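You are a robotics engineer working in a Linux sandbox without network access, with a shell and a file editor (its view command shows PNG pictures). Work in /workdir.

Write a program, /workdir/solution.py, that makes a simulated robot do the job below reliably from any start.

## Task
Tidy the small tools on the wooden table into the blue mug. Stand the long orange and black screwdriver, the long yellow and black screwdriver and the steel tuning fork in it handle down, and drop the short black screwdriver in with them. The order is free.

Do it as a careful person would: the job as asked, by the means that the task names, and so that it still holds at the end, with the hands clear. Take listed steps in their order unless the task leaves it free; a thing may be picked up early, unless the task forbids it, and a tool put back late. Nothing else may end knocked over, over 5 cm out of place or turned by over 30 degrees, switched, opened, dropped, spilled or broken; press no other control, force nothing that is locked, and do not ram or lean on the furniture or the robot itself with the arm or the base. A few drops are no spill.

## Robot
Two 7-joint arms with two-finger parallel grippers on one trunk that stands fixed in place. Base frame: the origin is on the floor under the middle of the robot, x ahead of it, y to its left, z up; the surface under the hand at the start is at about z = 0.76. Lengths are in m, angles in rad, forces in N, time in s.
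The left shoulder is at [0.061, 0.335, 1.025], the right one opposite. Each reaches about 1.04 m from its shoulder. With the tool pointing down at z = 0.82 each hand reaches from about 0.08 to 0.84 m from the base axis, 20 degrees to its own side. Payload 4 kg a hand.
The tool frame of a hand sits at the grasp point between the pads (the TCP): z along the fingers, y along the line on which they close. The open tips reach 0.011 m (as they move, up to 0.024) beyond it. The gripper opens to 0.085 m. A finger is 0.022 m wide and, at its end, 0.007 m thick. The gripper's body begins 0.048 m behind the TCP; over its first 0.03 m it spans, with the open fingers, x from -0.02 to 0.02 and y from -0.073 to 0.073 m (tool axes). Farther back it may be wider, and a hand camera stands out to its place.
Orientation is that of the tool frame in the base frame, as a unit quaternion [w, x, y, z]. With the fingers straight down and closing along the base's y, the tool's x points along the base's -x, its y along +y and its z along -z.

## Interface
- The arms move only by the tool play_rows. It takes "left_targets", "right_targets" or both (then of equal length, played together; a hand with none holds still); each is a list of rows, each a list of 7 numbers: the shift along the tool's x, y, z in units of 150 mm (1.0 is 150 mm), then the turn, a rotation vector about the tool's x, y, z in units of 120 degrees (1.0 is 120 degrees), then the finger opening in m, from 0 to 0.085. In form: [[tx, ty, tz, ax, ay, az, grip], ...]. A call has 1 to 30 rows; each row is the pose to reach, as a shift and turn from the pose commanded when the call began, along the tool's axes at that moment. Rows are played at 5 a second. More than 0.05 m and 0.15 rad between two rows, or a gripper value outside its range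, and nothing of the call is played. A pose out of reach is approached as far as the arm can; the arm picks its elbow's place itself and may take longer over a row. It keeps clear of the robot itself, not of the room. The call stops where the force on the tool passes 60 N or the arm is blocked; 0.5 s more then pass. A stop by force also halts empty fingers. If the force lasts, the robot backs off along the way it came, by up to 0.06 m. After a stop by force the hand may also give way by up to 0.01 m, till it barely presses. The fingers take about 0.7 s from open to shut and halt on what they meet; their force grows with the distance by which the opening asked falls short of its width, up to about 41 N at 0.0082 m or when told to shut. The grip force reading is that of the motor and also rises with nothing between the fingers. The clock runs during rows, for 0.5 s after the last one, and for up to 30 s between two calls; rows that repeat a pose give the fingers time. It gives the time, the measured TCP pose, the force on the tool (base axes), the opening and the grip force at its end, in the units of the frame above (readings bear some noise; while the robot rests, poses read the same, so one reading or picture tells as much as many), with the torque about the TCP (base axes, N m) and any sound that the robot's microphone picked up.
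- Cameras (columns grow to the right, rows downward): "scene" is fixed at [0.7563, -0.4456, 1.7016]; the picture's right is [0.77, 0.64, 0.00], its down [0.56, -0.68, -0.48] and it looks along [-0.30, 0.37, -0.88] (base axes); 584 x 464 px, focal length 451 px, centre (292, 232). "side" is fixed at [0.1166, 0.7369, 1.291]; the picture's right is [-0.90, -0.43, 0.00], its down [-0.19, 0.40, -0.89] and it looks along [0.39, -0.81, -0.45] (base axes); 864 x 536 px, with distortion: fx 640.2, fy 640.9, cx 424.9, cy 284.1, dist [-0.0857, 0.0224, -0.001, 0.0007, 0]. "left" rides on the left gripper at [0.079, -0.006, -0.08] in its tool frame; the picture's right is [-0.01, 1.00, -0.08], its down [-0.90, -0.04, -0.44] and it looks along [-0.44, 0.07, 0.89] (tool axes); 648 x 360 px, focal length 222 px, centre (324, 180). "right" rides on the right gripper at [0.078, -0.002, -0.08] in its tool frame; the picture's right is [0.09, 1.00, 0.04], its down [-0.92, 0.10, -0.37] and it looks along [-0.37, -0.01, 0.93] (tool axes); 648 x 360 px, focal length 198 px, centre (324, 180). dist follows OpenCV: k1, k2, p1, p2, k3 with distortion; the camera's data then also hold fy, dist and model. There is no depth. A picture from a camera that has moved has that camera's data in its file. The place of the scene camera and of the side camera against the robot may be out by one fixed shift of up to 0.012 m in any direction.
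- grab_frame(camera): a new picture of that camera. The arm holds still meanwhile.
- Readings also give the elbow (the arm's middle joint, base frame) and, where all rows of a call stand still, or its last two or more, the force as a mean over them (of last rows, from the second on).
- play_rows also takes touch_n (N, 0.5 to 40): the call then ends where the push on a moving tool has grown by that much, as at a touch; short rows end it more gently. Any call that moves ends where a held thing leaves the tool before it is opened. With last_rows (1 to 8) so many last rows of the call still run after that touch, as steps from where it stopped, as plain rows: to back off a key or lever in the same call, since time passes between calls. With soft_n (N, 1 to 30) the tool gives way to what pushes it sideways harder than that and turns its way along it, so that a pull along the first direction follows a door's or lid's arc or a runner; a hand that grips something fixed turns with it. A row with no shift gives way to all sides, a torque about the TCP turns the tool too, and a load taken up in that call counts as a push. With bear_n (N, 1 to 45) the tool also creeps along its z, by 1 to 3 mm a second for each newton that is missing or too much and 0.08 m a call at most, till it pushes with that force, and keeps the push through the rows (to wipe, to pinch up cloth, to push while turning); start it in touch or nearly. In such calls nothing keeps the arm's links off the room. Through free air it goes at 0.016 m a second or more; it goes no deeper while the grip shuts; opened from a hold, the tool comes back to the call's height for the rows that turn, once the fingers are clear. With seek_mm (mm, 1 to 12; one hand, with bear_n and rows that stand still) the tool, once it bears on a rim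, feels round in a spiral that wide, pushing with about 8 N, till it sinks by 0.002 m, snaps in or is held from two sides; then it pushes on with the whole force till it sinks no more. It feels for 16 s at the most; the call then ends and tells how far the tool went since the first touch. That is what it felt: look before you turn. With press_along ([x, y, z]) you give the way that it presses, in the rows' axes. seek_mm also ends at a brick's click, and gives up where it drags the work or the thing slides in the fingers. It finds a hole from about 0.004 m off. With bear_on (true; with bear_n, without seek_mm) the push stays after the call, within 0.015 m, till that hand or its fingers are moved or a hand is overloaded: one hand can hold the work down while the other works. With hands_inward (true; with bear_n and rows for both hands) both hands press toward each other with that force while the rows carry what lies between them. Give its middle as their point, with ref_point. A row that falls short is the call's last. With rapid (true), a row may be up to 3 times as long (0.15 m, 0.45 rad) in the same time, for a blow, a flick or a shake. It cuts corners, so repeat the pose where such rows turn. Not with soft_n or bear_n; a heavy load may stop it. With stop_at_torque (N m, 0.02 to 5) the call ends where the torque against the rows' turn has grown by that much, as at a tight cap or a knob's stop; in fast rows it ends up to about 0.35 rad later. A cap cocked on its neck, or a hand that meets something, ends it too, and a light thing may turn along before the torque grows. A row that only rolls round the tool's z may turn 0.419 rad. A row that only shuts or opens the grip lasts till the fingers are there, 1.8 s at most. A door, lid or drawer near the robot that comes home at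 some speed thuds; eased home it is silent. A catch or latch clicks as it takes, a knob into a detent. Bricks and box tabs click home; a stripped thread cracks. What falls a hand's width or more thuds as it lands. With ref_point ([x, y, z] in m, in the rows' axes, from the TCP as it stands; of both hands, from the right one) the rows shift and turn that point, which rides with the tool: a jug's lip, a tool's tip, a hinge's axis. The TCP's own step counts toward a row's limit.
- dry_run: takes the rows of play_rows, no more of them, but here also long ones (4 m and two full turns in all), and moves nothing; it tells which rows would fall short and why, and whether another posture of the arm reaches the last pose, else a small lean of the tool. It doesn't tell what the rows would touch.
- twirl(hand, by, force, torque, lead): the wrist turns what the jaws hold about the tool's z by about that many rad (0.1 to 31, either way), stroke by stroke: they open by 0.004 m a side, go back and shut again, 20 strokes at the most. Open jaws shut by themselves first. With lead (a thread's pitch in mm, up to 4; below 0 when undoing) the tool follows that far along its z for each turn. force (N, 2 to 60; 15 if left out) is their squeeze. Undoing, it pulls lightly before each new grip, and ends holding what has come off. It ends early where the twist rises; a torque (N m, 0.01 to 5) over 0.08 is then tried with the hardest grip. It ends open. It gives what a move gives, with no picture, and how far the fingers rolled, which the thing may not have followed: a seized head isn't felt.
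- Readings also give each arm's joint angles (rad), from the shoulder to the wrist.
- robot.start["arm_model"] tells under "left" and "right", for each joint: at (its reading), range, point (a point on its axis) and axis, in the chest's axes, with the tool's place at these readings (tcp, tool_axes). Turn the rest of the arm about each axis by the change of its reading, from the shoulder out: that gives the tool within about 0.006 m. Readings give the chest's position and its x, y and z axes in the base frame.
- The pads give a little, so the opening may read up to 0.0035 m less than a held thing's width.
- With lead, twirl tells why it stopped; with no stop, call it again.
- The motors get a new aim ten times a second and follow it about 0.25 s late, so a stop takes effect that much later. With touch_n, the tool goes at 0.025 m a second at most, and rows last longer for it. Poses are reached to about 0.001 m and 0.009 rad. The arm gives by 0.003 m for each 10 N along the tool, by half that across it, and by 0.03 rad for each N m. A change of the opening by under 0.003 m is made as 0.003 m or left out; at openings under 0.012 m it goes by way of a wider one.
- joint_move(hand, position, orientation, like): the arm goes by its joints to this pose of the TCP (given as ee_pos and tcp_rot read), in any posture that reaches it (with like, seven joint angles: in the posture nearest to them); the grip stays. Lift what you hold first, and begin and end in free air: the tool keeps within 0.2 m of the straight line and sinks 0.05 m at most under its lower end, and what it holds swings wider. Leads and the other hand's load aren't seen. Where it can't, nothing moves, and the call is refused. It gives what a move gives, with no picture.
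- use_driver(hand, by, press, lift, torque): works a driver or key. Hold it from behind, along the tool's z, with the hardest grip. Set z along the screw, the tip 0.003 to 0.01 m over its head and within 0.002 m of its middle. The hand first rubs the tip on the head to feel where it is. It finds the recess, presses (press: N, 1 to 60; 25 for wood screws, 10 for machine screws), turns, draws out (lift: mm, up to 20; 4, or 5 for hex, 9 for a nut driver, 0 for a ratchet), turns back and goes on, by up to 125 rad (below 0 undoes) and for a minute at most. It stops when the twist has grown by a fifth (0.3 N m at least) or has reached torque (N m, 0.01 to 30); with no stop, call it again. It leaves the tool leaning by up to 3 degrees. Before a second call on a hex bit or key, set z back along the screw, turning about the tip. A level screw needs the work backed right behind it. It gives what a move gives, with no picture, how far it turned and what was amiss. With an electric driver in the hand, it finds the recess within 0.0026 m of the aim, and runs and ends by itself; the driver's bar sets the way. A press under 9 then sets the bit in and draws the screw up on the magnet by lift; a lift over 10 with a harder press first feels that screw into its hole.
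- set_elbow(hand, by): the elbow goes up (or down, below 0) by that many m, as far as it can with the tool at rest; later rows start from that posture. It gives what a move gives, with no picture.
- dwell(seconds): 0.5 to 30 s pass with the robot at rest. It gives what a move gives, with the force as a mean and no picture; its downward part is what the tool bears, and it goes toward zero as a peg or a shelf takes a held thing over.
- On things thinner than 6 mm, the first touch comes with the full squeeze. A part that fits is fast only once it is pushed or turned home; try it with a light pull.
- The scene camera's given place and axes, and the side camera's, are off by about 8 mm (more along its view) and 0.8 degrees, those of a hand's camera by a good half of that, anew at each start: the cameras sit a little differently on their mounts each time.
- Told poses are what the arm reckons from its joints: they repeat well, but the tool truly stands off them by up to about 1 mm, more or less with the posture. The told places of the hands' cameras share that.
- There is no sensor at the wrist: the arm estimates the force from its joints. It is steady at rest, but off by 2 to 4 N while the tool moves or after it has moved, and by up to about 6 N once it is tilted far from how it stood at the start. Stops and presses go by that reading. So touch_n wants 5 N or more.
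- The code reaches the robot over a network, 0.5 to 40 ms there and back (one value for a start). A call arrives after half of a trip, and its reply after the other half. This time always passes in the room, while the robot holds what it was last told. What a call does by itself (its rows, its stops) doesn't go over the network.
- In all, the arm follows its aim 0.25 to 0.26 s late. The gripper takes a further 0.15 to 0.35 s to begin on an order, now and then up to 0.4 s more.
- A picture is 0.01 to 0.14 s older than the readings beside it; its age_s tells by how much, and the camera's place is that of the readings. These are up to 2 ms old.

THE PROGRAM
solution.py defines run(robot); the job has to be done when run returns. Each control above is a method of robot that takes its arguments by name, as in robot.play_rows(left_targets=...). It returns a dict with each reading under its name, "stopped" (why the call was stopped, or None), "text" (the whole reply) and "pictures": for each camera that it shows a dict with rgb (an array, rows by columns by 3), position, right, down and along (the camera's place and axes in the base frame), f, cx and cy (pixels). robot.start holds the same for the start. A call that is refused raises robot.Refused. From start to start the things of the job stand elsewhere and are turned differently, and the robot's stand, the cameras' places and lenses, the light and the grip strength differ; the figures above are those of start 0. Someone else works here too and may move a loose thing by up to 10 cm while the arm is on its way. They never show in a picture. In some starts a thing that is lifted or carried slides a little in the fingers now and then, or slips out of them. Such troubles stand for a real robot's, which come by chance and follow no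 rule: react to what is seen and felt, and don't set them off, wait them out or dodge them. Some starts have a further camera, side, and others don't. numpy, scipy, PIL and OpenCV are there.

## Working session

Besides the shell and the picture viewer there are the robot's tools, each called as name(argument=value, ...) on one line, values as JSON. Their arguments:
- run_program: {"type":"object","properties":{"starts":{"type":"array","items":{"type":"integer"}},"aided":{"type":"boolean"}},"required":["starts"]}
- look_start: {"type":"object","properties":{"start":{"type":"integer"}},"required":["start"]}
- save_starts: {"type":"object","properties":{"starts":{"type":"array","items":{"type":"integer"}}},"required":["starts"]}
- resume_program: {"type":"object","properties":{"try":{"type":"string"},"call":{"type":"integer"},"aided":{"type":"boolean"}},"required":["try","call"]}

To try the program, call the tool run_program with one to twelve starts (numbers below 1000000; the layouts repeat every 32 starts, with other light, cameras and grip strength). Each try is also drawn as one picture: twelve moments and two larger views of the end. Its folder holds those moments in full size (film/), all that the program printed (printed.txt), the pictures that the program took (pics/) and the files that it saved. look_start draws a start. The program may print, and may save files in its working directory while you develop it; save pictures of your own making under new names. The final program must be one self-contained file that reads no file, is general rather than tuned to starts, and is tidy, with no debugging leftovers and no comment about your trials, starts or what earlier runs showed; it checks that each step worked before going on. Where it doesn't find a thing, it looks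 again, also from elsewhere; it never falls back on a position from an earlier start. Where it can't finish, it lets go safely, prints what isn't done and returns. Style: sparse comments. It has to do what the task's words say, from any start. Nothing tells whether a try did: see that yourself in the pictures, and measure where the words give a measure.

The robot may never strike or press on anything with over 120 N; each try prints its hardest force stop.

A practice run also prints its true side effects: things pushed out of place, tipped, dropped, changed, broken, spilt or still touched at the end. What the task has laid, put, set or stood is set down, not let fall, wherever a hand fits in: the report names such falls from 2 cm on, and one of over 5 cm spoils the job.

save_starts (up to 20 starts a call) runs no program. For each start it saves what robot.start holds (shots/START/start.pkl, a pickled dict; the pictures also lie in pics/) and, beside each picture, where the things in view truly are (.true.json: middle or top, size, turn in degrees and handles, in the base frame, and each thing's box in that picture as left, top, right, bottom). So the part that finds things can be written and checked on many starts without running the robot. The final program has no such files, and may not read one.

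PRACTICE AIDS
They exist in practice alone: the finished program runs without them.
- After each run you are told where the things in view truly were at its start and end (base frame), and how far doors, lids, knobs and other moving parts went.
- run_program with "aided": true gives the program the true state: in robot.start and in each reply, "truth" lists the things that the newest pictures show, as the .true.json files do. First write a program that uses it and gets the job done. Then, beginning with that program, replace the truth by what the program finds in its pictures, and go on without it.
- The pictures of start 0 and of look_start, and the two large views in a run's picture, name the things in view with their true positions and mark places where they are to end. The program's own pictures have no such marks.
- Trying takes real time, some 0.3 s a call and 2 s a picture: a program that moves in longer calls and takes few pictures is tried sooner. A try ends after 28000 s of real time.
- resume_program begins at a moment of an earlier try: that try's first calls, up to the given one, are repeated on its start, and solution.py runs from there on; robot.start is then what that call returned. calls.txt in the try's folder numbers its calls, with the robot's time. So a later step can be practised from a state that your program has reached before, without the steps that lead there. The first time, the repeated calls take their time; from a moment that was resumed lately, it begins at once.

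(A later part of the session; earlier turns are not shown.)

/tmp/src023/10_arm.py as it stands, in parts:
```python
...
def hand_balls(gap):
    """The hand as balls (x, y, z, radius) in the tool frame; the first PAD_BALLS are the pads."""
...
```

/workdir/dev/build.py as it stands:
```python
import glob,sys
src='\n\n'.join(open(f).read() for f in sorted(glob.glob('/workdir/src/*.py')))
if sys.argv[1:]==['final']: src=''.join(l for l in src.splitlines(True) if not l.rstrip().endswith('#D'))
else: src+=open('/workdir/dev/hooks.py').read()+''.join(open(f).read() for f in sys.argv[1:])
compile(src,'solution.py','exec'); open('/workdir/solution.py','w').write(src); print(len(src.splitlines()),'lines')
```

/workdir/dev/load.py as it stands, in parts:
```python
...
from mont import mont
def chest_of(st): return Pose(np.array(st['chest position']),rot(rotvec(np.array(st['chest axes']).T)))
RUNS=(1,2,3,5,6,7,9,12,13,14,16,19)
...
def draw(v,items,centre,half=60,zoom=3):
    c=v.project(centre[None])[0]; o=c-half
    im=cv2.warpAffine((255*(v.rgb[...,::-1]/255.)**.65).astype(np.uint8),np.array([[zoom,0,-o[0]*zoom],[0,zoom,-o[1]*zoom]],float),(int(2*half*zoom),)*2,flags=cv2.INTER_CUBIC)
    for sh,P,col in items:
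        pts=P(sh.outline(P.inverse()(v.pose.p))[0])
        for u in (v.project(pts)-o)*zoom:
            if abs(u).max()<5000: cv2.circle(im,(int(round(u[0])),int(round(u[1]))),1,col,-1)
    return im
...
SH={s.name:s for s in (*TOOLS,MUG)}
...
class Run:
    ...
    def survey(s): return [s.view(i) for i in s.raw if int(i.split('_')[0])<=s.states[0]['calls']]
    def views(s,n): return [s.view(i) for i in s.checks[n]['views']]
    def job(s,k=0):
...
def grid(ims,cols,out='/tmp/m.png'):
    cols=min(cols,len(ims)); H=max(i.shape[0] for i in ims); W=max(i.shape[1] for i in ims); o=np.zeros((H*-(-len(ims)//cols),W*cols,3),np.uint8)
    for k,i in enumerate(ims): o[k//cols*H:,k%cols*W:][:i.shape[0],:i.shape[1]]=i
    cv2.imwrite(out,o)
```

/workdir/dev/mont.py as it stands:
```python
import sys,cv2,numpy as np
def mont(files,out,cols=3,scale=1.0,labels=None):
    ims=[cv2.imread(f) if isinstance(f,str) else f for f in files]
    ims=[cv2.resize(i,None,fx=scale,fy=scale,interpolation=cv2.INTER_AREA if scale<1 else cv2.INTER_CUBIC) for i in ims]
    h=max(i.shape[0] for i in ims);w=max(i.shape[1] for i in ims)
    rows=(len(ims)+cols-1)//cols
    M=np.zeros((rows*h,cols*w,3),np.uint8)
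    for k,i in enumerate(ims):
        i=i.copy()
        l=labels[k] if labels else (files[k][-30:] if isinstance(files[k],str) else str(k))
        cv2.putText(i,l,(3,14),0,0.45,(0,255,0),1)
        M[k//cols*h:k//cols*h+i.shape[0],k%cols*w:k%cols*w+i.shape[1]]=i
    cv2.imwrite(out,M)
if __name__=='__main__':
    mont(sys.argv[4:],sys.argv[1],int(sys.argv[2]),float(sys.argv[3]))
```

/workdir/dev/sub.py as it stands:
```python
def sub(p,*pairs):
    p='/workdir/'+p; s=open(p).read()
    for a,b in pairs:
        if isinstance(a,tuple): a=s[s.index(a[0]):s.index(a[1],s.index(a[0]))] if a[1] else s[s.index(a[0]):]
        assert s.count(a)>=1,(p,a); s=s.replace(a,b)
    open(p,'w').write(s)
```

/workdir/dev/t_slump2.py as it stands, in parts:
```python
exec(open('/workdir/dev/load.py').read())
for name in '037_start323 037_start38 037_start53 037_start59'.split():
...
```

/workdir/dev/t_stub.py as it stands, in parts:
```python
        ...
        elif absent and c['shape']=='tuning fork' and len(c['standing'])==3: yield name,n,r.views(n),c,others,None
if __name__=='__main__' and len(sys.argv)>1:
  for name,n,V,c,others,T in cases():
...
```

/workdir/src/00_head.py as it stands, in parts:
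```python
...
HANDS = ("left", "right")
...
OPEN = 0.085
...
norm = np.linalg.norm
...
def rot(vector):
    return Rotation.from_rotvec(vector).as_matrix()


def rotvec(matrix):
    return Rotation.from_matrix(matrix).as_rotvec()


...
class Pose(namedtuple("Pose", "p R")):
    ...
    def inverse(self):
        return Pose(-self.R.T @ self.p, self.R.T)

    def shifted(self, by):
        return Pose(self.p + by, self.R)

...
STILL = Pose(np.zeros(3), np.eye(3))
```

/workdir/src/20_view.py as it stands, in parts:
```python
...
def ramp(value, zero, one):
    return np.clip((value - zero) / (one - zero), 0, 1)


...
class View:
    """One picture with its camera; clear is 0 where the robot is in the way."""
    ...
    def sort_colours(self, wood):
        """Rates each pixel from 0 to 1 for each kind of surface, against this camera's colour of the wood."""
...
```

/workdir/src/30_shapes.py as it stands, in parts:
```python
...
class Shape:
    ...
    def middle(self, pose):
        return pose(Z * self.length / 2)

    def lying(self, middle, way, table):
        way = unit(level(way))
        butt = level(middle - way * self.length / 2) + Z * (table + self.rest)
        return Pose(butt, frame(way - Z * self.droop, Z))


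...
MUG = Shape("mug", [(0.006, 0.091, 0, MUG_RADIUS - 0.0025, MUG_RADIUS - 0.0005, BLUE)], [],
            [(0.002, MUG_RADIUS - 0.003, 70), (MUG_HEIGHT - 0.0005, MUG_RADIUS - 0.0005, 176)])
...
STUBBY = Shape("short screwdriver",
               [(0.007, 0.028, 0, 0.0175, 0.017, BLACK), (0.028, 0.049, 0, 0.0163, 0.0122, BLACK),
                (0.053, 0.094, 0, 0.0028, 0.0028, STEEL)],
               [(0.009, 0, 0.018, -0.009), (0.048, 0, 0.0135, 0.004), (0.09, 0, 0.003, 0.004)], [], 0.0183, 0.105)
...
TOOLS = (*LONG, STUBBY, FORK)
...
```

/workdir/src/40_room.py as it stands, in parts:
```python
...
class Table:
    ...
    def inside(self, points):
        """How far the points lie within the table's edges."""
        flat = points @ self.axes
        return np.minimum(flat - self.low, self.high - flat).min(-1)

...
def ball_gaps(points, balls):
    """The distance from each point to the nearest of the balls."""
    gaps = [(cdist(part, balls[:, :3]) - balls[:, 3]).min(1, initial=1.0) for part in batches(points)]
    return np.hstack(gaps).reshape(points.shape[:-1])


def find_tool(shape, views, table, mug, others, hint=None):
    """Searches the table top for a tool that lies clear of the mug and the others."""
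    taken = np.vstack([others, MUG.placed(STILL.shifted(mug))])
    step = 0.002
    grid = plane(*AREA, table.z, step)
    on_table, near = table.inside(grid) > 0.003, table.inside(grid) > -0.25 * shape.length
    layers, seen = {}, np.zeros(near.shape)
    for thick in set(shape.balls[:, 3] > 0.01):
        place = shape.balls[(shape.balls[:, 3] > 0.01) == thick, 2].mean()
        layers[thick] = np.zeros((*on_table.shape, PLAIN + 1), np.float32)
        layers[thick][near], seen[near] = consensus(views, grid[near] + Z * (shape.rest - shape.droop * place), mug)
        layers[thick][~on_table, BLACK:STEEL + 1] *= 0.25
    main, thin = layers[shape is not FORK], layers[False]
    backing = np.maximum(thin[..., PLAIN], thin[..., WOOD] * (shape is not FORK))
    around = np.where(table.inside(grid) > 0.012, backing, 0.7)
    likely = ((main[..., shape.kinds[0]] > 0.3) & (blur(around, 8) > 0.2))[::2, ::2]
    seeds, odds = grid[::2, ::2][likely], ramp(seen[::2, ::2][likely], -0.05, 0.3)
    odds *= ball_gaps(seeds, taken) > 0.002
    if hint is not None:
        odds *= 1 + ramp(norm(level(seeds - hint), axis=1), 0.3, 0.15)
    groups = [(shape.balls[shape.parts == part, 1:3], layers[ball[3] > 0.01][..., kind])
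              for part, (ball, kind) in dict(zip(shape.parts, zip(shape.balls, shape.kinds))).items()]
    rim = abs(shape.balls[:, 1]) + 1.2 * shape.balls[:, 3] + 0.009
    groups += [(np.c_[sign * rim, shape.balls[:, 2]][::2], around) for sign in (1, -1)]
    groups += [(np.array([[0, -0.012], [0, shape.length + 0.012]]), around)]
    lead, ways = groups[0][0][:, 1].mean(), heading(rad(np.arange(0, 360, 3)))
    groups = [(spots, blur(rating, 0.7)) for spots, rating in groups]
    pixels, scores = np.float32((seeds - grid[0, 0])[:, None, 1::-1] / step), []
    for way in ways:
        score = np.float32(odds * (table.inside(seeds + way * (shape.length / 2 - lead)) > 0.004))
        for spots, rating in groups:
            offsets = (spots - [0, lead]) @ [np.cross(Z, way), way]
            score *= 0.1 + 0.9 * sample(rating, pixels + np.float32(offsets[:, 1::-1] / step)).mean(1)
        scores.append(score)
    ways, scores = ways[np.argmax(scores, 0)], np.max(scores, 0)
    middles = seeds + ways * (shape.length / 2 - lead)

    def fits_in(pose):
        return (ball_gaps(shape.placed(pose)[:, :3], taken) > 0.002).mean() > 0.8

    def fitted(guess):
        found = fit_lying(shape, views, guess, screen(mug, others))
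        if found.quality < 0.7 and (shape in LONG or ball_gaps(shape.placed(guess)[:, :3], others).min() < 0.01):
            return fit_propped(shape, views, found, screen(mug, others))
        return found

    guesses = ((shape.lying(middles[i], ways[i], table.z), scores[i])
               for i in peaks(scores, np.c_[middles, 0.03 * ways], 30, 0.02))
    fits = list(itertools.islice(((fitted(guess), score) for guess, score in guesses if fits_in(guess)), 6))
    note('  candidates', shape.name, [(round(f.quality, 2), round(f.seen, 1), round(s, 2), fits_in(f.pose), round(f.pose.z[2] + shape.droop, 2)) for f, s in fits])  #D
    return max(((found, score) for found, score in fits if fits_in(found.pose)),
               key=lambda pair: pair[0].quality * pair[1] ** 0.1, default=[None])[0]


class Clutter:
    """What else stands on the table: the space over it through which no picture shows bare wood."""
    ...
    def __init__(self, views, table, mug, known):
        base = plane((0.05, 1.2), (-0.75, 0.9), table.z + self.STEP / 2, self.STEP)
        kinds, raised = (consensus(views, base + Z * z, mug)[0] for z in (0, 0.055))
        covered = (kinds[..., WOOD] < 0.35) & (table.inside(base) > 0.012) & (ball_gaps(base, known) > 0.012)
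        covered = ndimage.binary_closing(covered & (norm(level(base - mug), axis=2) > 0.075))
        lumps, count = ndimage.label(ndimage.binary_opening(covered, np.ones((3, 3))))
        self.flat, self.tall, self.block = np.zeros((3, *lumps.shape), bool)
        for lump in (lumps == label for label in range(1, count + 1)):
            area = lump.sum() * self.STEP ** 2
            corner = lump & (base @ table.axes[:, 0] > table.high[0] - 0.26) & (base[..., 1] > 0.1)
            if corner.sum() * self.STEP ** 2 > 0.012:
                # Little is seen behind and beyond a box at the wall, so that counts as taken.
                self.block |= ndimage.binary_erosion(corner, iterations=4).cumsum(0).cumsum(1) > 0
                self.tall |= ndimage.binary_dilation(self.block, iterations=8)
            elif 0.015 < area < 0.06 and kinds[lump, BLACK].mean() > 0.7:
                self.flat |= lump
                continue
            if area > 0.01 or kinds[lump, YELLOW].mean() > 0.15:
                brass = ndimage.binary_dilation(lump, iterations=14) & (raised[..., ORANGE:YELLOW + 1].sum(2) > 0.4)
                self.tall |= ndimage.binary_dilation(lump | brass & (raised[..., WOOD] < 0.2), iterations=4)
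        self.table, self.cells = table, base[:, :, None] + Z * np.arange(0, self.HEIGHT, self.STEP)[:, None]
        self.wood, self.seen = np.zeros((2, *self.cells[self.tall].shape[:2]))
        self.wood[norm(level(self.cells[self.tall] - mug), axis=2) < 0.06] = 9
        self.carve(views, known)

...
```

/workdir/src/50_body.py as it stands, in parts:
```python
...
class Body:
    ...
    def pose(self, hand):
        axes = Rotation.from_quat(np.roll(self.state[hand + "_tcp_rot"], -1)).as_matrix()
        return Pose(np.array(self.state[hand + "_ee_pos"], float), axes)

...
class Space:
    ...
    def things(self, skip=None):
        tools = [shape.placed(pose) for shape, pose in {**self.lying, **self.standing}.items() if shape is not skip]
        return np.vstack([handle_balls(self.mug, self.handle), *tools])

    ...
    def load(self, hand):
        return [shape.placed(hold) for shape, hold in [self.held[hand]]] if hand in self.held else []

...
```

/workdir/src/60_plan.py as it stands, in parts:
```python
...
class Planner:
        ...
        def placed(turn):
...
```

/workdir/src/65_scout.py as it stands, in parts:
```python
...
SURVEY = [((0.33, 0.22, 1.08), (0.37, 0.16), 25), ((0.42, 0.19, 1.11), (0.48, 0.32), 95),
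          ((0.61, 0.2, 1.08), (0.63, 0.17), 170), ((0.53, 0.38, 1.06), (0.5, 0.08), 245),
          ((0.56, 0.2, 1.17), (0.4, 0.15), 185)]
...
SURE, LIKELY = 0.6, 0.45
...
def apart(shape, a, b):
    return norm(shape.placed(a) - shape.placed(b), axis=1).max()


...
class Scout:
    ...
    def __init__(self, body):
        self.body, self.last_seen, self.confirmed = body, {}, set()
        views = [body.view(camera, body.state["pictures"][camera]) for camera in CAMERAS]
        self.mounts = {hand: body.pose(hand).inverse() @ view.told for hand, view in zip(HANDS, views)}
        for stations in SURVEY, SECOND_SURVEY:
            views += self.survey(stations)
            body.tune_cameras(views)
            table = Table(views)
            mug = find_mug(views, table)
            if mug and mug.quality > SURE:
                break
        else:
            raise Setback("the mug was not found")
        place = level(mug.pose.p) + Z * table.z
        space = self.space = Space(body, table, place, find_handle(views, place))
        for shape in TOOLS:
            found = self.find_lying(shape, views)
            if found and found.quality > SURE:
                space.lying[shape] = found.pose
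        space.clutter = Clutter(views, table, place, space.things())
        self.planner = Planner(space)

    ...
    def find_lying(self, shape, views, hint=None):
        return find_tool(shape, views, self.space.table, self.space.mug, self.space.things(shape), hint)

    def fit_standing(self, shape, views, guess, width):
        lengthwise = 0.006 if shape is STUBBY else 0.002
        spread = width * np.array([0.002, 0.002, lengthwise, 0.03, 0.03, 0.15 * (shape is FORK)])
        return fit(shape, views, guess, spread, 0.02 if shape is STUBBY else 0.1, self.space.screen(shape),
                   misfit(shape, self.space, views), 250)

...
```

```bash
cd /workdir && python3 - <<'E'
exec(open('dev/sub.py').read())
sub('src/40_room.py',
('''        self.table, self.cells = table''','''        inner = base[ndimage.binary_erosion(self.flat)]
        self.slab = np.c_[inner + 0.003 * Z, np.full(len(inner), self.STEP)]
        self.table, self.cells = table'''),
("ball_gaps(shape.placed(guess)[:, :3], others).min() < 0.01)","ball_gaps(shape.placed(guess)[:, :3], others).min() < 0.03)"))
sub('src/65_scout.py',
('''        return find_tool(shape, views, self.space.table, self.space.mug, self.space.things(shape), hint)
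''','''        space, others = self.space, self.space.things(shape)
        others = np.vstack([others, space.clutter.slab]) if space.clutter else others
        return find_tool(shape, views, space.table, space.mug, others, hint)
'''))
E
python3 dev/build.py
```

```text
1945 lines
```

run_program(starts=[207], aided=true)

```text
start 207: the program ran to its end; ended at 523 s after 290 calls; force stops 0; side effects: none; picture: runs/040_start207/film.png
truly, at the start (base frame, m): cross screwdriver middle [0.59, 0.194, 0.773], turned 122.0 degrees; mug middle [0.702, -0.054, 0.805], turned -54.0 degrees; flat screwdriver middle [0.732, -0.219, 0.773], turned 178.0 degrees; tuning fork middle [0.4, 0.112, 0.76], turned 180.0 degrees; stubby screwdriver middle [0.462, -0.022, 0.774], turned -67.0 degrees; kitchen scale middle [0.489, -0.323, 0.766], turned -90.0 degrees; kitchen scale tare button middle [0.403, -0.378, 0.776], slid to -0.0 (shut 0.0, open 0.002); trumpet middle [0.399, 0.539, 0.815], turned -107.0 degrees
truly, at the end (base frame, m): cross screwdriver middle [0.695, -0.019, 0.866], turned 156.0 degrees; mug middle [0.702, -0.052, 0.805], turned -56.0 degrees; flat screwdriver middle [0.701, -0.059, 0.87], turned -25.0 degrees; tuning fork middle [0.72, -0.038, 0.825], turned -7.0 degrees; stubby screwdriver middle [0.67, -0.028, 0.824], turned 117.0 degrees; trumpet middle [0.399, 0.539, 0.815], turned -107.0 degrees; kitchen scale tare button middle [0.403, -0.378, 0.776], slid to -0.0 (shut 0.0, open 0.002); trumpet third valve middle [0.451, 0.519, 0.781], slid to -0.0 (shut 0.0, open 0.015); kitchen scale middle [0.489, -0.323, 0.766], turned -90.0 degrees; trumpet second valve middle [0.458, 0.542, 0.78], slid to -0.0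 (shut 0.0, open 0.015)
truly, parts that move: kitchen scale tare button slides from 0 (shut) to 2 (open) mm: -0 at the start, -0 to -0 on the way, -0 at the end; trumpet third valve slides from 0 (shut) to 15 (open) mm: -0 at the start, -0 to -0 on the way, -0 at the end; trumpet second valve slides from 0 (shut) to 15 (open) mm: -0 at the start, -0 to -0 on the way, -0 at the end; trumpet first valve slides from 0 (shut) to 15 (open) mm: -0 at the start, -0 to -0 on the way, -0 at the end; trumpet case lid turns from 0 (shut) to 92 (open) degrees: -0 at the start, -0 to -0 on the way, -0 at the end
```

```bash
cd /workdir && sed -n '/PICK short/,$p' runs/040_start207/log.txt | grep -v leeway | cut -c1-200 | head -50
```

```text
[232 402s] PICK short screwdriver left 1.1 [-0.9945  0.      0.1045]
[241 423s] #49 lying short  q 0.85 seen 1.27 d [ 0  0 -1] [0 0 0] H [ 0 -1 21]
[244 428s] #50 lying short  q 0.73 seen 1.00 d [0 0 0] [0 0 0] H [ 0 -1 21]
[247 431s] #51 lying short  q 0.60 seen 1.00 d [ 1  0 -1] [ 0  0 -1] H [ 0 -1 21]
[248 433s] width 0.0355
[250 436s] PUT short screwdriver
[250 436s]   route 7 [[46, -2, 11], [45, -6, 13], [45, -9, 14], [46, -10, 16], [49, -9, 17], [54, -7, 17], [60, -3, 18]]
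[263 466s] #52 held short  q 0.68 seen 1.82 d [ 0 -1  0] [ 0 -1  0] H [ 0  1 21]
[263 466s] #53 mug mug q 0.70 seen 0.75 d [-1  0  0] [0 0 0] ERR [ 0.3 -0.7 -0.3]
[263 466s] #54 standing yellow q 0.87 seen 0.97 d [ 1 -1 -1] [0 0 0] H [ 0  0 47] AT [[-11, -12, 26], [8, -19, 97]]
[263 466s] #55 standing orange q 0.84 seen 0.77 d [ 1 -1  0] [ 0 -1  0] H [-1  0 47] AT [[6, 15, 22], [4, 19, 96]]
[263 466s] #56 standing tuning q 0.61 seen 0.40 d [-2  0  0] [  0   1 -18] ERR [ 3.2  2.4 -1.4] AT [[30, 4, 22], [31, 1, 96]]
[267 469s] #57 held short  q 0.73 seen 1.90 d [-2  0  1] [0 2 0] H [ 2  0 19]
[267 469s] #58 mug mug q 0.73 seen 0.88 d [-1  2  0] [0 0 0] ERR [-0.2  0.9 -0.6]
[269 475s] down [-0.0001  0.0001 -0.0028] [-0.6, -1.1, -4.3] 0.0355
[269 475s]   TRUE mug [1. 2. 0.] 0 | cros [ 7 16 53] [  1  19 109] 94 | flat [ -3 -16  55] [  9 -22 113] 81 | tuni [28 -1 68] 86 | stub [-20   4 121] [-22   3  95] 85
[276 482s]   TRUE mug [1. 2. 0.] 0 | cros [ 7 16 53] [  2  18 109] 94 | flat [ -3 -16  55] [  9 -22 113] 80 | tuni [28 -1 68] 86 | stub [-18   2  92] [-22   9  67] 80
[276 482s] #59 mug mug q 0.76 seen 1.31 d [ 1 -2  0] [0 0 0] ERR [ 0.6 -0.8 -0.2]
[276 482s] #60 standing short  q 0.67 seen 0.64 d [-2 -4 -8] [-1  6  0] H [ 0  2 21] AT [[-18, 1, 97], [-25, 2, 23]]
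[276 482s] #61 standing yellow q 0.84 seen 1.24 d [0 1 0] [0 0 0] H [ 0  0 47] AT [[-12, -13, 25], [8, -19, 96]]
[276 482s] #62 standing orange q 0.82 seen 1.00 d [-1  1  0] [0 0 0] H [ 0 -1 48] AT [[7, 14, 22], [6, 18, 96]]
[276 482s] #63 standing tuning q 0.73 seen 0.70 d [ 3 -2  2] [ -2  -1 -15] ERR [0.7 2.7 0.3] AT [[27, 6, 24], [29, 1, 98]]
[276 482s] NUDGE 0.013013336574288386 0.01022070436157671
[279 493s] pressed [0.0001 0.001  0.0113] [-0.5, -1.5, -1.2]
[283 497s]   TRUE mug [1. 2. 0.] 0 | cros [ 7 16 53] [  3  18 109] 93 | flat [ -3 -16  55] [  9 -22 113] 80 | tuni [28 -1 68] 86 | stub [-18   2  92] [-22   9  67] 80
[283 497s] #64 mug mug q 0.73 seen 0.86 d [0 0 1] [0 0 0] ERR [ 0.9 -0.8  0.1]
[283 497s] #65 standing short  q 0.84 seen 0.54 d [ 1 -3  1] [-1 -3  0] H [ 0  1 20] AT [[-19, 2, 97], [-15, 3, 23]]
[283 497s] #66 standing yellow q 0.89 seen 1.23 d [-1 -1  0] [0 0 0] H [ 1  0 47] AT [[-11, -12, 26], [8, -18, 97]]
[283 497s] #67 standing orange q 0.84 seen 0.97 d [1 0 0] [ 0 -1  0] H [ 0 -1 47] AT [[6, 15, 22], [5, 19, 96]]
[283 497s] #68 standing tuning q 0.75 seen 0.67 d [2 1 1] [ 1 -1 -1] ERR [-0.1  2.5  1.2] AT [[25, 5, 25], [28, 1, 99]]
[290 523s] end 254 MB 85 cpu
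```

```bash
cd /workdir && cat > dev/t_propped.py <<'E'
exec(open('/workdir/dev/load.py').read())
import json
r=Run('040_start207'); j=r.job(len(r.states)-1); sp=j.space; sp.held={}; st=r.states[0]
j0=r.job(0); sp.clutter=Clutter(r.survey(),sp.table,j0.space.mug,j0.space.things())
print(len(sp.clutter.slab), sp.clutter.slab.min(0), sp.clutter.slab.max(0))
def pv(name):
    d='/workdir/runs/039_start207/pics/'+name; cam=name.split('_')[1]; m=json.load(open(d+'.json')); m['rgb']=cv2.imread(d+'.png')[...,::-1]
    b=np.array([[0,0,3.,.01]])
    if cam in HANDS:
        H=Pose(np.array(m['position']),rot(rotvec(np.column_stack([m[k] for k in ('right','down','along')]))))@j.scout.mounts[cam].inverse(); hb=hand_balls(OPEN); b=np.c_[H(hb[:,:3]),hb[:,3]]
    v=View(cam,m,b,Pose(*st['offsets'][cam])); v.sort_colours(st['woods'][cam]); v.ident=name; return v
names=sorted([f.split('/')[-1][:-4] for f in glob.glob('/workdir/runs/039_start207/pics/*.png')],key=lambda n:int(n.split('_')[0]))
k0=names.index('202_scene')
if __name__=='__main__':
  ims=[]
  for k in range(k0+1,k0+14,2):
    V=[pv(n) for n in names[max(k0-2,k-6):k] if 'side' not in n]; t=time.time()
    f=j.scout.find_lying(STUBBY,V,np.array([.45,-.08,.9])); print([v.ident for v in V],round(time.time()-t,1))
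    if f:
        print('  ->',f.quality,f.seen,f.pose.p-Z*sp.table.z,f.pose.z)
        for v in V[-2:]:
            h=.07*v.f[0]/norm(v.pose.p-f.pose.p); ims.append(cv2.resize(draw(v,[(STUBBY,f.pose,(0,255,0))],STUBBY.middle(f.pose),h,100/h),(200,200)))
  grid(ims,7)
E
python3 dev/t_propped.py
```

```text
326 [ 0.39  -0.4    0.765  0.01 ] [ 0.6   -0.26   0.765  0.01 ]
  candidates short screwdriver [(0.33, 0.3, 0.35, True, 0.0), (0.64, 1.2, 0.32, True, -0.2), (0.39, 0.3, 0.31, True, -0.0), (0.33, 0.3, 0.28, True, 0.0), (0.4, 0.3, 0.27, True, 0.0), (0.3, 0.3, 0.25, True, 0.0)]
['200_left', '201_right', '202_scene'] 1.7
  -> 0.6360719155714314 1.2161987 [ 0.475 -0.246  0.038] [-0.067  0.95  -0.305]
  candidates short screwdriver [(0.62, 2.0, 0.32, True, -0.19), (0.35, 0.4, 0.22, True, 0.01), (0.34, 0.6, 0.2, True, 0.0), (0.43, 0.6, 0.2, True, 0.0), (0.34, 0.6, 0.2, True, 0.01), (0.42, 0.6, 0.2, True, 0.0)]
['200_left', '201_right', '202_scene', '211_right', '212_scene'] 2.3
  -> 0.616621569976634 1.9742504 [ 0.474 -0.246  0.038] [-0.059  0.954 -0.292]
  candidates short screwdriver [(0.34, 0.6, 0.28, True, 0.01), (0.35, 1.0, 0.27, True, 0.0), (0.34, 0.9, 0.26, True, 0.01), (0.36, 1.0, 0.26, True, 0.0), (0.31, 1.0, 0.26, True, 0.01), (0.32, 0.9, 0.26, True, 0.0)]
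['201_right', '202_scene', '211_right', '212_scene', '218_right', '219_scene'] 2.2
  -> 0.35802693991604895 0.98900497 [ 0.187 -0.034  0.019] [ 0.159  0.982 -0.103]
  candidates short screwdriver [(0.42, 0.9, 0.38, True, 0.0), (0.43, 0.9, 0.37, True, 0.0), (0.39, 0.9, 0.36, True, 0.0), (0.38, 0.8, 0.36, True, 0.01), (0.38, 0.9, 0.35, True, 0.01), (0.37, 0.8, 0.34, True, 0.0)]
['211_right', '212_scene', '218_right', '219_scene', '223_right', '224_scene'] 2.0
  -> 0.4256883210568697 0.88002765 [0.209 0.062 0.02 ] [-0.077 -0.992 -0.104]
  candidates short screwdriver [(0.37, 0.9, 0.38, True, 0.01), (0.42, 0.8, 0.37, True, 0.0), (0.4, 0.9, 0.37, True, 0.0), (0.41, 0.8, 0.35, True, 0.0), (0.38, 0.8, 0.33, True, 0.01), (0.39, 0.8, 0.32, True, 0.01)]
['218_right', '219_scene', '223_right', '224_scene', '227_right', '228_scene'] 2.0
  -> 0.4151209175136296 0.8201441 [0.185 0.01  0.017] [ 0.217  0.971 -0.105]
  candidates short screwdriver [(0.44, 0.9, 0.41, True, 0.0), (0.39, 0.7, 0.41, True, 0.01), (0.48, 0.7, 0.41, True, 0.0), (0.4, 0.8, 0.4, True, 0.0), (0.41, 0.9, 0.39, True, 0.01), (0.49, 0.7, 0.39, True, 0.0)]
['223_right', '224_scene', '227_right', '228_scene', '234_left', '235_scene'] 2.0
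  -> 0.49136114155401583 0.71912515 [ 0.207 -0.018  0.017] [-0.088 -0.991 -0.103]
  candidates short screwdriver [(0.4, 0.7, 0.41, True, 0.0), (0.48, 0.7, 0.4, True, 0.0), (0.37, 0.7, 0.4, True, 0.0), (0.44, 0.7, 0.4, True, 0.0), (0.48, 0.7, 0.39, True, 0.0), (0.39, 0.7, 0.39, True, 0.0)]
['227_right', '228_scene', '234_left', '235_scene', '242_right', '243_scene'] 1.7
  -> 0.48476710916440563 0.70195895 [ 0.209 -0.019  0.019] [-0.089 -0.991 -0.104]
```

View /tmp/m.png

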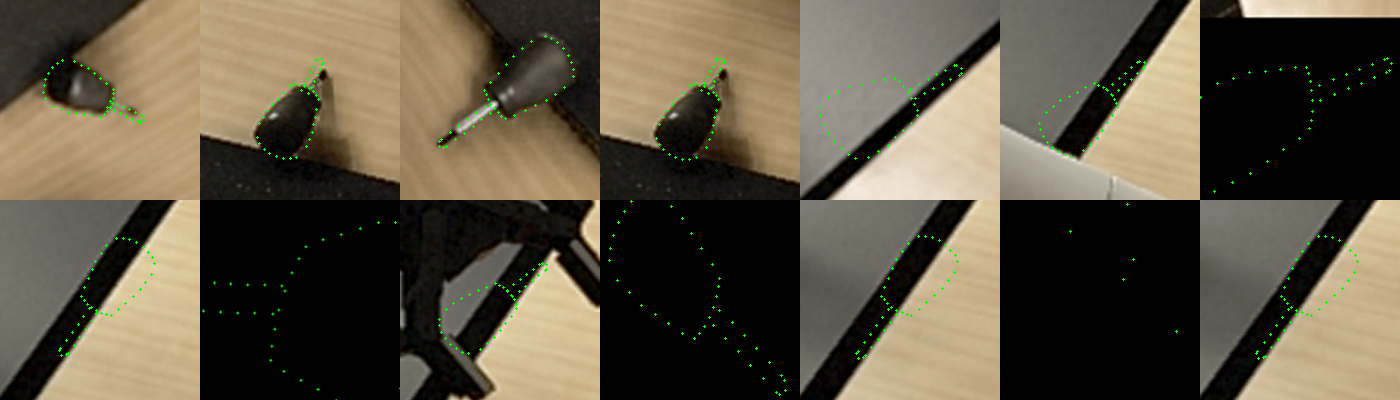

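```bash
cd /workdir && python3 - <<'E'
exec(open('dev/sub.py').read())
sub('src/40_room.py',
("    odds *= ball_gaps(seeds, taken) > 0.002\n","    odds *= ramp(table.inside(seeds), -0.03, 0.03) * (ball_gaps(seeds + 0.013 * Z, taken) > 0.002)\n"))
sub('src/40_room.py',("seeds + 0.013 * Z","seeds"))
E
python3 dev/t_propped.py | grep -v "^\[" | cut -c1-200
cat > dev/t_find.py <<'E'
exec(open('/workdir/dev/load.py').read())
import os
from multiprocessing import Pool
def note(*a): pass
def one(name):
    r=Run(name); j=r.job(0); sp=j.space; V=r.survey(); was=dict(sp.lying); sp.lying={}; sp.clutter=None; o=name
    for s in TOOLS:
        f=j.scout.find_lying(s,V)
        if f and f.quality>SURE: sp.lying[s]=f.pose
        if s not in was or s not in sp.lying or apart(s,f.pose,was[s])>.006: o+=' SURVEY %s %s %s'%(s.name,f and round(f.quality,2),s in was and f and round(apart(s,f.pose,was[s]),3))
    sp.clutter=Clutter(V,sp.table,sp.mug,sp.things()); o+=' slab %d'%len(sp.clutter.slab)
    for n,c in r.checks.items():
        if c['tag']=='search' and c['shape']!='mug' and c['found'][1]>.57:
            s=SH[c['shape']]; st=[x for x in r.states if x['calls']<=int(c['views'][-1].split('_')[0])][-1]
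            sp.lying={SH[k]:Pose(*v) for k,v in st['lying'].items()}; sp.mug=c['mug']; P=Pose(*c['found'][0])
            f=j.scout.find_lying(s,r.views(n),P.p+[-.1,.05,0]); ok=f and f.quality>.57 and apart(s,f.pose,P)<.008
            o+=' ok' if ok else ' BAD#%d %s %.2f->%s %s'%(n,s.name[:5],c['found'][1],f and round(f.quality,2),f and round(apart(s,f.pose,P),3))
    return o
names=[os.path.basename(d) for d in sorted(glob.glob('/workdir/runs/0[234]*')) if os.path.exists(d+'/views.pkl') and d.split('/')[-1][:3]>='023']
with Pool(2) as p:
    for o in p.imap(one,names): print(o,flush=True)
E
timeout 560 python3 dev/t_find.py
```

```text
326 [ 0.39  -0.4    0.765  0.01 ] [ 0.6   -0.26   0.765  0.01 ]
  candidates short screwdriver [(0.33, 0.3, 0.35, True, 0.0), (0.64, 1.2, 0.32, True, -0.2), (0.39, 0.3, 0.31, True, -0.0), (0.33, 0.3, 0.28, True, 0.0), (0.4, 0.3, 0.27, True, 0.0), (0.3, 0.3, 0.25, 
  -> 0.6360719155714314 1.2161987 [ 0.475 -0.246  0.038] [-0.067  0.95  -0.305]
  candidates short screwdriver [(0.62, 2.0, 0.32, True, -0.19), (0.62, 2.0, 0.19, True, -0.19), (0.62, 2.0, 0.15, True, -0.19), (0.37, 1.8, 0.14, True, 0.01), (0.32, 0.4, 0.14, True, 0.0), (0.34, 1.7,
  -> 0.616621569976634 1.9742504 [ 0.474 -0.246  0.038] [-0.059  0.954 -0.292]
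  candidates short screwdriver [(0.5, 2.3, 0.2, True, -0.19), (0.35, 0.6, 0.18, True, 0.01), (0.41, 0.7, 0.16, True, 0.01), (0.36, 0.6, 0.15, True, 0.01), (0.35, 1.0, 0.15, True, 0.0), (0.34, 0.9, 0.1
  -> 0.5041187018369736 2.3426363 [ 0.473 -0.246  0.038] [-0.015  0.955 -0.296]
  candidates short screwdriver [(0.42, 0.9, 0.22, True, 0.0), (0.42, 0.9, 0.21, True, 0.0), (0.56, 2.6, 0.21, True, -0.24), (0.43, 0.9, 0.2, True, 0.0), (0.38, 0.8, 0.2, True, 0.01), (0.37, 0.9, 0.2, 
  -> 0.5610919156708234 2.5843673 [ 0.473 -0.247  0.041] [ 0.004  0.937 -0.349]
  candidates short screwdriver [(0.41, 0.9, 0.22, True, 0.0), (0.41, 0.8, 0.21, True, 0.0), (0.4, 0.9, 0.21, True, 0.0), (0.41, 0.8, 0.2, True, 0.0), (0.38, 0.8, 0.19, True, 0.01), (0.55, 2.7, 0.19, T
  -> 0.5538725746018093 2.6588519 [ 0.473 -0.247  0.041] [ 0.004  0.941 -0.339]
  candidates short screwdriver [(0.64, 2.0, 0.24, True, -0.23), (0.43, 0.9, 0.23, True, 0.0), (0.39, 0.7, 0.23, True, 0.01), (0.48, 0.7, 0.23, True, 0.0), (0.4, 0.8, 0.23, True, 0.0), (0.41, 0.9, 0.22
  -> 0.6376548417978439 1.9615169 [ 0.474 -0.247  0.04 ] [-0.014  0.944 -0.331]
  candidates short screwdriver [(0.61, 2.0, 0.24, True, -0.21), (0.38, 0.7, 0.23, True, 0.01), (0.48, 0.7, 0.23, True, 0.0), (0.43, 0.7, 0.23, True, 0.0), (0.44, 0.7, 0.23, True, 0.0), (0.48, 0.7, 0.2
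  -> 0.608330328390195 2.0098963 [ 0.471 -0.247  0.039] [ 0.052  0.947 -0.316]
023_start10 slab 340
023_start11 slab 327 ok BAD#52 short 0.61->0.47 0.241multiprocessing.pool.RemoteTraceback: 
"""
Traceback (most recent call last):
  File "/workdir/dev/t_find.py", line 6, in one
    r=Run(name); j=r.job(0); sp=j.space; V=r.survey(); was=dict(sp.lying); sp.lying={}; sp.clutter=None; o=name
                   ~~~~~^^^
  File "<string>", line 75, in job
IndexError: list index out of range
"""

The above exception was the direct cause of the following exception:

Traceback (most recent call last):
  File "/workdir/dev/t_find.py", line 21, in <module>
    for o in p.imap(one,names): print(o,flush=True)
             ~~~~~~^^^^^^^^^^^
IndexError: list index out of range
```

```bash
cd /workdir && python3 - <<'E'
exec(open('dev/sub.py').read())
sub('dev/t_find.py',("os.path.exists(d+'/views.pkl')","os.path.exists(d+'/states.pkl')"),("and c['found'][1]>.57:","and c['found'][1]>.57 and abs(c['found'][0][1][2,2])<.5:"))
E
timeout 1500 python3 dev/t_find.py > /tmp/find.txt 2>&1; cat /tmp/find.txt
```

```text
023_start10 slab 340
023_start11 slab 327 ok
023_start14 slab 332 ok ok ok ok
023_start15 slab 347 ok ok ok
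023_start16 slab 330 ok ok ok
023_start18 slab 331 ok ok ok ok ok ok
023_start19 slab 327 ok
023_start5 slab 314 ok
023_start7 slab 338
023_start8 slab 347 ok ok ok
024_start10 slab 339
024_start12 slab 334
024_start17 slab 332 ok
024_start18 slab 335 ok
024_start32 slab 306 BAD#4 tunin 0.79->0.73 0.117 ok
024_start33 slab 327 ok ok ok
024_start34 slab 321 ok ok ok
024_start35 slab 322 ok ok ok
024_start38 slab 328
024_start41 slab 332 ok
024_start45 slab 328 ok
024_start8 slab 348
025_start40 slab 337 ok ok BAD#30 yello 0.73->0.38 0.326 ok ok ok ok
025_start49 slab 332 ok ok ok BAD#36 yello 0.69->0.31 0.323 BAD#40 yello 0.71->0.81 0.017 ok
025_start65 slab 337 ok BAD#31 yello 0.77->0.35 0.324 ok
025_start77 slab 328 ok BAD#31 yello 0.81->0.44 0.322 ok
027_start30 slab 326 ok ok ok ok
028_start23 slab 333 ok ok ok ok ok ok ok
028_start26 slab 323
028_start32 slab 303 ok ok ok ok ok ok ok ok ok ok ok
029_start52 slab 330 ok
029_start53 slab 333 ok ok
029_start54 slab 342 ok ok
029_start55 slab 331
029_start56 slab 333
029_start57 slab 322
029_start58 slab 314 ok
029_start59 slab 332 ok
029_start60 slab 334 ok
029_start61 slab 335 ok
029_start62 slab 319 ok ok
029_start63 slab 305 ok
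030_start58 SURVEY orange screwdriver 0.38 False SURVEY yellow screwdriver 0.35 False SURVEY short screwdriver 0.55 False SURVEY tuning fork 0.54 False slab 0
031_start62 SURVEY orange screwdriver 0.21 False SURVEY yellow screwdriver 0.33 False SURVEY short screwdriver 0.56 False SURVEY tuning fork 0.45 False slab 0
032_start62 SURVEY orange screwdriver 0.26 False SURVEY yellow screwdriver 0.33 False SURVEY short screwdriver 0.55 False SURVEY tuning fork 0.39 False slab 0
036_start323 slab 326 ok ok ok ok ok
036_start38 slab 330
036_start53 slab 333 ok ok ok ok ok
036_start59 slab 330
037_start323 slab 327 ok ok ok ok ok ok ok
037_start38 slab 328
037_start53 slab 334 ok ok ok ok ok
037_start59 slab 331 ok ok ok
038_start323 slab 326 ok ok ok ok ok ok ok
038_start38 slab 332
038_start53 slab 333 ok ok ok ok
038_start59 slab 333 ok ok
040_start207 slab 326 ok ok ok
```

```bash
cd /workdir && python3 - <<'E'
exec(open('dev/sub.py').read())
sub('src/40_room.py',
('''def find_tool(shape, views, table, mug, others, hint=None):
    """Searches the table top for a tool that lies clear of the mug and the others."""
    taken = np.vstack([others, MUG.placed(STILL.shifted(mug))])
''','''def find_tool(shape, views, table, mug, others, slab, hint):
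    """Searches the table top for a tool that lies clear of the mug, the others and the slab, or rests on them."""
    taken = np.vstack([others, MUG.placed(STILL.shifted(mug))])
    solid = np.vstack([taken, slab])
'''),
('''    def fits_in(pose):
        return (ball_gaps(shape.placed(pose)[:, :3], taken) > 0.002).mean() > 0.8
''','''    def clear_of(balls, pose):
        return (ball_gaps(shape.placed(pose)[:, :3], balls) > 0.002).mean() > 0.8
'''),
("others).min() < 0.03)","solid).min() < 0.02)"),
("guesses if fits_in(guess))","guesses if clear_of(taken, guess))"),
("round(s, 2), fits_in(f.pose)","round(s, 2), clear_of(solid, f.pose)"),
("fits if fits_in(found.pose))","fits if clear_of(solid, found.pose))"))
sub('src/65_scout.py',
(("        space, others = self.space, self.space.things(shape)","\n    def fit_standing"),
'''        space = self.space
        slab = space.clutter.slab if space.clutter else np.empty((0, 4))
        return find_tool(shape, views, space.table, space.mug, space.things(shape), slab, hint)
'''))
sub('dev/t_find.py',("d.split('/')[-1][:3]>='023'","d.split('/')[-1][:3] in sys.argv[1:]"))
E
python3 dev/t_propped.py | grep  -- "->" | cut -c1-200;  python3 dev/t_find.py 025 028; grep -n "#4 \|#5 " runs/024_start32/log.txt | cut -c1-150
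```

```text
  -> 0.40821395123818277 1.146083 [ 0.473 -0.26   0.02 ] [ 0.023  0.994 -0.103]
  -> 0.615624740076565 1.9735513 [ 0.474 -0.246  0.038] [-0.058  0.953 -0.297]
  -> 0.40899911111149956 0.6819509 [0.184 0.27  0.015] [ 0.205 -0.974 -0.094]
  -> 0.5610919156708234 2.5843673 [ 0.473 -0.247  0.041] [ 0.004  0.937 -0.349]
  -> 0.4107332881061448 0.9240006 [ 0.209 -0.059  0.019] [-0.093  0.99  -0.105]
  -> 0.480999255177024 0.74785995 [ 0.209 -0.02   0.019] [-0.084 -0.991 -0.105]
  -> 0.48532954853474664 0.70168877 [ 0.208 -0.019  0.019] [-0.088 -0.991 -0.104]
025_start40 slab 337 ok ok BAD#30 yello 0.73->0.38 0.326 ok ok ok ok
025_start49 slab 332 ok ok ok BAD#36 yello 0.69->0.31 0.323 BAD#40 yello 0.71->0.35 0.319 ok
025_start65 slab 337 ok ok ok
025_start77 slab 328 ok BAD#31 yello 0.81->0.44 0.322 ok
028_start23 slab 333 ok ok ok ok ok ok ok
028_start26 slab 323
028_start32 slab 303 ok ok ok ok ok ok ok ok ok ok ok
17:[34 67s] #4 search tuning q 0.79 seen 0.49 d [0 0 0] [0 0 0] ERR [-0.5  0.5 -0.9]
19:[40 82s] #5 search tuning q 0.71 seen 1.21 d [0 0 0] [0 0 0] ERR [ 1.5 -0.7 -0.8]
```

```bash
cd /workdir && cat > /tmp/t.py <<'E'
exec(open('/workdir/dev/load.py').read())
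for name,n in (('025_start40',30),('025_start49',36),('025_start49',40),('025_start77',31),('024_start32',4)):
    r=Run(name); j=r.job(0); sp=j.space; V=r.survey(); sp.clutter=Clutter(V,sp.table,sp.mug,sp.things()); c=r.checks[n]
    s=SH[c['shape']]; st=[x for x in r.states if x['calls']<=int(c['views'][-1].split('_')[0])][-1]
    sp.lying={SH[k]:Pose(*v) for k,v in st['lying'].items()}; sp.mug=c['mug']; P=Pose(*c['found'][0])
    print(name,P.p-Z*sp.table.z,P.z,sp.table.inside(P.p),(ball_gaps(s.placed(P)[:,:3],sp.clutter.slab)*1000).round())
    f=j.scout.find_lying(s,r.views(n),P.p+[-.1,.05,0]); print(f.pose.p,f.pose.z)
E
python3 /tmp/t.py;  python3 dev/t_propped.py | grep  cand | cut -c1-250
```

```text
025_start40 [ 0.641 -0.072  0.018] [-0.866 -0.497 -0.054] 0.2366732111094184 [155. 151. 145. 139. 133. 126. 120. 114. 107. 101.  95.  88.  82.  75.  69.  56.  49.  42.  36.  29.  22.  15.   8.   1.  -5.  -8.  -6.  -5.  -9.  -4.  -6.]
  candidates yellow screwdriver [(0.73, 1.2, 0.14, False, -0.0), (0.38, 1.0, 0.08, True, 0.0)]
[ 0.561 -0.124  0.778] [ 0.793  0.606 -0.053]
025_start49 [ 0.616 -0.038  0.017] [-0.704 -0.708 -0.052] 0.21129678740613556 [155. 151. 145. 139. 133. 126. 120. 114. 107. 101.  95.  89.  82.  75.  69.  56.  49.  42.  36.  29.  22.  15.   9.   2.  -4.  -6.  -6.  -6.  -6.  -6.  -6.]
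  candidates yellow screwdriver [(0.69, 1.2, 0.19, False, 0.0), (0.31, 1.1, 0.12, True, 0.0), (0.28, 0.9, 0.07, True, 0.0)]
[ 0.548 -0.111  0.768] [ 0.647  0.761 -0.052]
025_start49 [ 0.618 -0.038  0.016] [-0.711 -0.701 -0.053] 0.2091947120862112 [156. 152. 147. 140. 134. 128. 121. 115. 109. 102.  96.  90.  83.  77.  70.  57.  51.  44.  37.  30.  23.  17.  10.   3.  -3.  -7.  -6.  -7.  -6.  -6.  -5.]
  candidates yellow screwdriver [(0.71, 1.3, 0.11, False, 0.0), (0.35, 0.9, 0.09, True, 0.0), (0.33, 0.7, 0.05, True, 0.0)]
[ 0.547 -0.113  0.768] [ 0.643  0.764 -0.053]
025_start77 [ 0.621 -0.064  0.016] [ 0.09  -0.995 -0.053] 0.30604590662256426 [157. 152. 147. 140. 134. 128. 121. 115. 109. 102.  96.  90.  84.  77.  70.  58.  51.  44.  37.  31.  24.  17.  11.   4.  -3.  -7.  -6.  -6.  -8.  -6.  -5.]
  candidates yellow screwdriver [(0.81, 1.2, 0.26, False, 0.0), (0.44, 0.7, 0.12, True, 0.0)]
[ 0.63  -0.164  0.78 ] [-0.11   0.993 -0.052]
024_start32 [ 0.326 -0.024  0.003] [ 0.188 -0.982  0.002] -0.005188934854375882 [239. 233. 227. 221. 215. 209. 200. 193. 187. 182. 176. 170. 164. 158. 153. 147. 141. 136. 206. 200. 195. 189. 183. 178. 172. 166. 161. 155. 150. 144.]
  candidates tuning fork [(0.45, 0.3, 0.17, True, -0.0), (0.73, 0.3, 0.16, True, 0.0), (0.47, 0.3, 0.16, True, 0.0), (0.44, 0.3, 0.16, True, 0.0), (0.47, 0.2, 0.15, False, -0.0), (0.56, 0.6, 0.14, True, 0.0)]
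[ 0.342 -0.144  0.762] [-0.172  0.985  0.001]
  candidates short screwdriver [(0.33, 0.3, 0.35, True, 0.0), (0.41, 1.1, 0.32, True, 0.0), (0.39, 0.3, 0.31, True, 0.0), (0.33, 0.3, 0.28, True, 0.0), (0.4, 0.3, 0.27, True, 0.0), (0.3, 0.3, 0.25, True, 0.0)]
  candidates short screwdriver [(0.4, 1.9, 0.32, True, 0.0), (0.62, 2.0, 0.19, True, -0.19), (0.41, 1.8, 0.18, False, 0.0), (0.31, 1.8, 0.17, False, 0.01), (0.52, 1.8, 0.15, False, 0.0), (0.35, 1.8, 0.15, False, 0.01)]
  candidates short screwdriver [(0.37, 2.3, 0.2, True, 0.0), (0.35, 0.6, 0.18, True, 0.02), (0.35, 1.8, 0.17, False, 0.0), (0.35, 1.5, 0.16, False, 0.01), (0.41, 0.7, 0.16, True, 0.01), (0.36, 0.6, 0.15, True, 0.01)]
  candidates short screwdriver [(0.42, 0.9, 0.22, True, 0.0), (0.42, 0.9, 0.21, True, 0.0), (0.56, 2.6, 0.21, True, -0.24), (0.43, 0.9, 0.2, True, 0.0), (0.38, 0.8, 0.2, True, 0.01), (0.37, 0.9, 0.2, True, 0.01)]
  candidates short screwdriver [(0.41, 0.9, 0.22, True, 0.0), (0.41, 0.8, 0.21, True, 0.0), (0.4, 0.9, 0.21, True, 0.0), (0.41, 0.8, 0.2, True, 0.0), (0.38, 0.8, 0.19, True, 0.01), (0.35, 2.5, 0.19, True, 0.0)]
  candidates short screwdriver [(0.38, 1.9, 0.24, True, 0.0), (0.44, 0.9, 0.23, True, 0.0), (0.4, 0.7, 0.23, True, 0.0), (0.48, 0.7, 0.23, True, 0.0), (0.39, 0.8, 0.23, True, 0.0), (0.41, 0.9, 0.22, True, 0.01)]
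  candidates short screwdriver [(0.41, 1.9, 0.24, True, 0.0), (0.4, 0.7, 0.23, True, 0.0), (0.49, 0.7, 0.23, True, 0.0), (0.43, 0.7, 0.23, True, 0.0), (0.44, 0.7, 0.23, True, 0.0), (0.48, 0.7, 0.22, True, 0.0)]
```

```bash
cd /workdir && python3 - <<'E'
exec(open('dev/sub.py').read())
sub('src/40_room.py',
("    odds *= ramp(table.inside(seeds), -0.03, 0.03) * (ball_gaps(seeds, taken) > 0.002)\n","    odds *= ball_gaps(seeds, solid) > 0.002\n"),
("odds * (table.inside(seeds + way * (shape.length / 2 - lead)) > 0.004))","odds * ramp(table.inside(seeds + way * (shape.length / 2 - lead)), 0, 0.04) ** 0.5)"),
('''    def clear_of(balls, pose):
        return (ball_gaps(shape.placed(pose)[:, :3], balls) > 0.002).mean() > 0.8
''','''    def fits_in(pose):
        centres = shape.placed(pose)[:, :3]
        return (ball_gaps(centres, taken) > 0.002).mean() > 0.8 and ball_gaps(centres[2], slab) > 0.002
'''),
("solid).min() < 0.02)","solid).min() < 0.035)"),
("clear_of(taken, guess)","fits_in(guess)"),
("clear_of(solid, f.pose)","fits_in(f.pose)"),
("clear_of(solid, found.pose)","fits_in(found.pose)"))
E
python3 dev/t_propped.py | grep -v "^\[" | cut -c1-220;  python3 dev/t_find.py 024 025 028
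```

```text
326 [ 0.39  -0.4    0.765  0.01 ] [ 0.6   -0.26   0.765  0.01 ]
  candidates short screwdriver [(0.33, 0.3, 0.35, True, 0.0), (0.64, 1.2, 0.32, True, -0.2), (0.39, 0.3, 0.31, True, -0.0), (0.33, 0.3, 0.28, True, 0.0), (0.4, 0.3, 0.27, True, 0.0), (0.3, 0.3, 0.25, True, 0.0)]
  -> 0.636093985935997 1.2162573 [ 0.475 -0.246  0.039] [-0.073  0.949 -0.307]
  candidates short screwdriver [(0.62, 2.0, 0.32, True, -0.19), (0.62, 2.0, 0.19, True, -0.19), (0.31, 1.8, 0.17, False, 0.01), (0.35, 1.8, 0.15, True, 0.01), (0.62, 2.0, 0.15, True, -0.19), (0.34, 1.9, 0.14, True, 0.01)
  -> 0.6166194969495457 1.9748465 [ 0.474 -0.246  0.038] [-0.059  0.954 -0.293]
  candidates short screwdriver [(0.5, 2.3, 0.2, True, -0.19), (0.54, 2.3, 0.13, True, -0.26), (0.49, 0.7, 0.13, True, 0.02), (0.34, 2.2, 0.13, True, 0.0), (0.35, 2.1, 0.13, True, 0.0), (0.35, 2.2, 0.13, True, 0.0)]
  -> 0.5395960313907179 2.3481956 [ 0.472 -0.246  0.041] [ 0.01   0.933 -0.361]
  candidates short screwdriver [(0.56, 2.6, 0.21, True, -0.24), (0.53, 2.6, 0.16, True, -0.24), (0.5, 0.7, 0.15, True, 0.0), (0.31, 1.9, 0.13, False, 0.01), (0.43, 0.5, 0.13, False, 0.02), (0.33, 2.4, 0.12, True, 0.0)]
  -> 0.560712050001866 2.583331 [ 0.472 -0.247  0.041] [ 0.007  0.938 -0.347]
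  candidates short screwdriver [(0.55, 2.7, 0.19, True, -0.23), (0.35, 1.7, 0.16, False, 0.03), (0.41, 0.9, 0.14, True, 0.0), (0.49, 0.8, 0.14, True, 0.0), (0.42, 0.9, 0.14, False, 0.01), (0.29, 2.0, 0.13, False, 0.01)]
  -> 0.5523397525133342 2.6589475 [ 0.473 -0.247  0.041] [ 0.003  0.941 -0.339]
  candidates short screwdriver [(0.63, 2.0, 0.24, True, -0.22), (0.38, 1.7, 0.18, False, 0.03), (0.32, 1.8, 0.16, True, 0.0), (0.65, 2.0, 0.15, True, -0.24), (0.43, 1.0, 0.15, True, 0.0), (0.53, 0.7, 0.15, True, 0.02)]
  -> 0.631487142522328 1.9618963 [ 0.474 -0.247  0.04 ] [-0.014  0.945 -0.328]
  candidates short screwdriver [(0.62, 2.0, 0.24, True, -0.24), (0.36, 1.8, 0.17, False, 0.01), (0.33, 1.8, 0.15, True, 0.0), (0.45, 0.8, 0.15, True, 0.0), (0.54, 1.7, 0.14, False, 0.0), (0.28, 1.8, 0.14, False, 0.02)]
  -> 0.6219204777983548 2.011414 [ 0.473 -0.247  0.041] [ 0.015  0.939 -0.345]
024_start10 slab 339
024_start12 slab 334
024_start17 slab 332 ok
024_start18 slab 335 ok
024_start32 slab 306 BAD#4 tunin 0.79->0.47 0.738 ok
024_start33 slab 327 ok ok ok
024_start34 slab 321 ok ok ok
024_start35 slab 322 ok ok ok
024_start38 slab 328
024_start41 slab 332 ok
024_start45 slab 328 ok
024_start8 slab 348
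025_start40 slab 337 ok ok ok ok ok ok ok
025_start49 slab 332 ok ok ok ok ok ok
025_start65 slab 337 ok ok ok
025_start77 slab 328 ok ok ok
028_start23 slab 333 ok ok ok ok ok ok ok
028_start26 slab 323
028_start32 slab 303 ok ok ok ok ok ok ok ok ok ok ok
```

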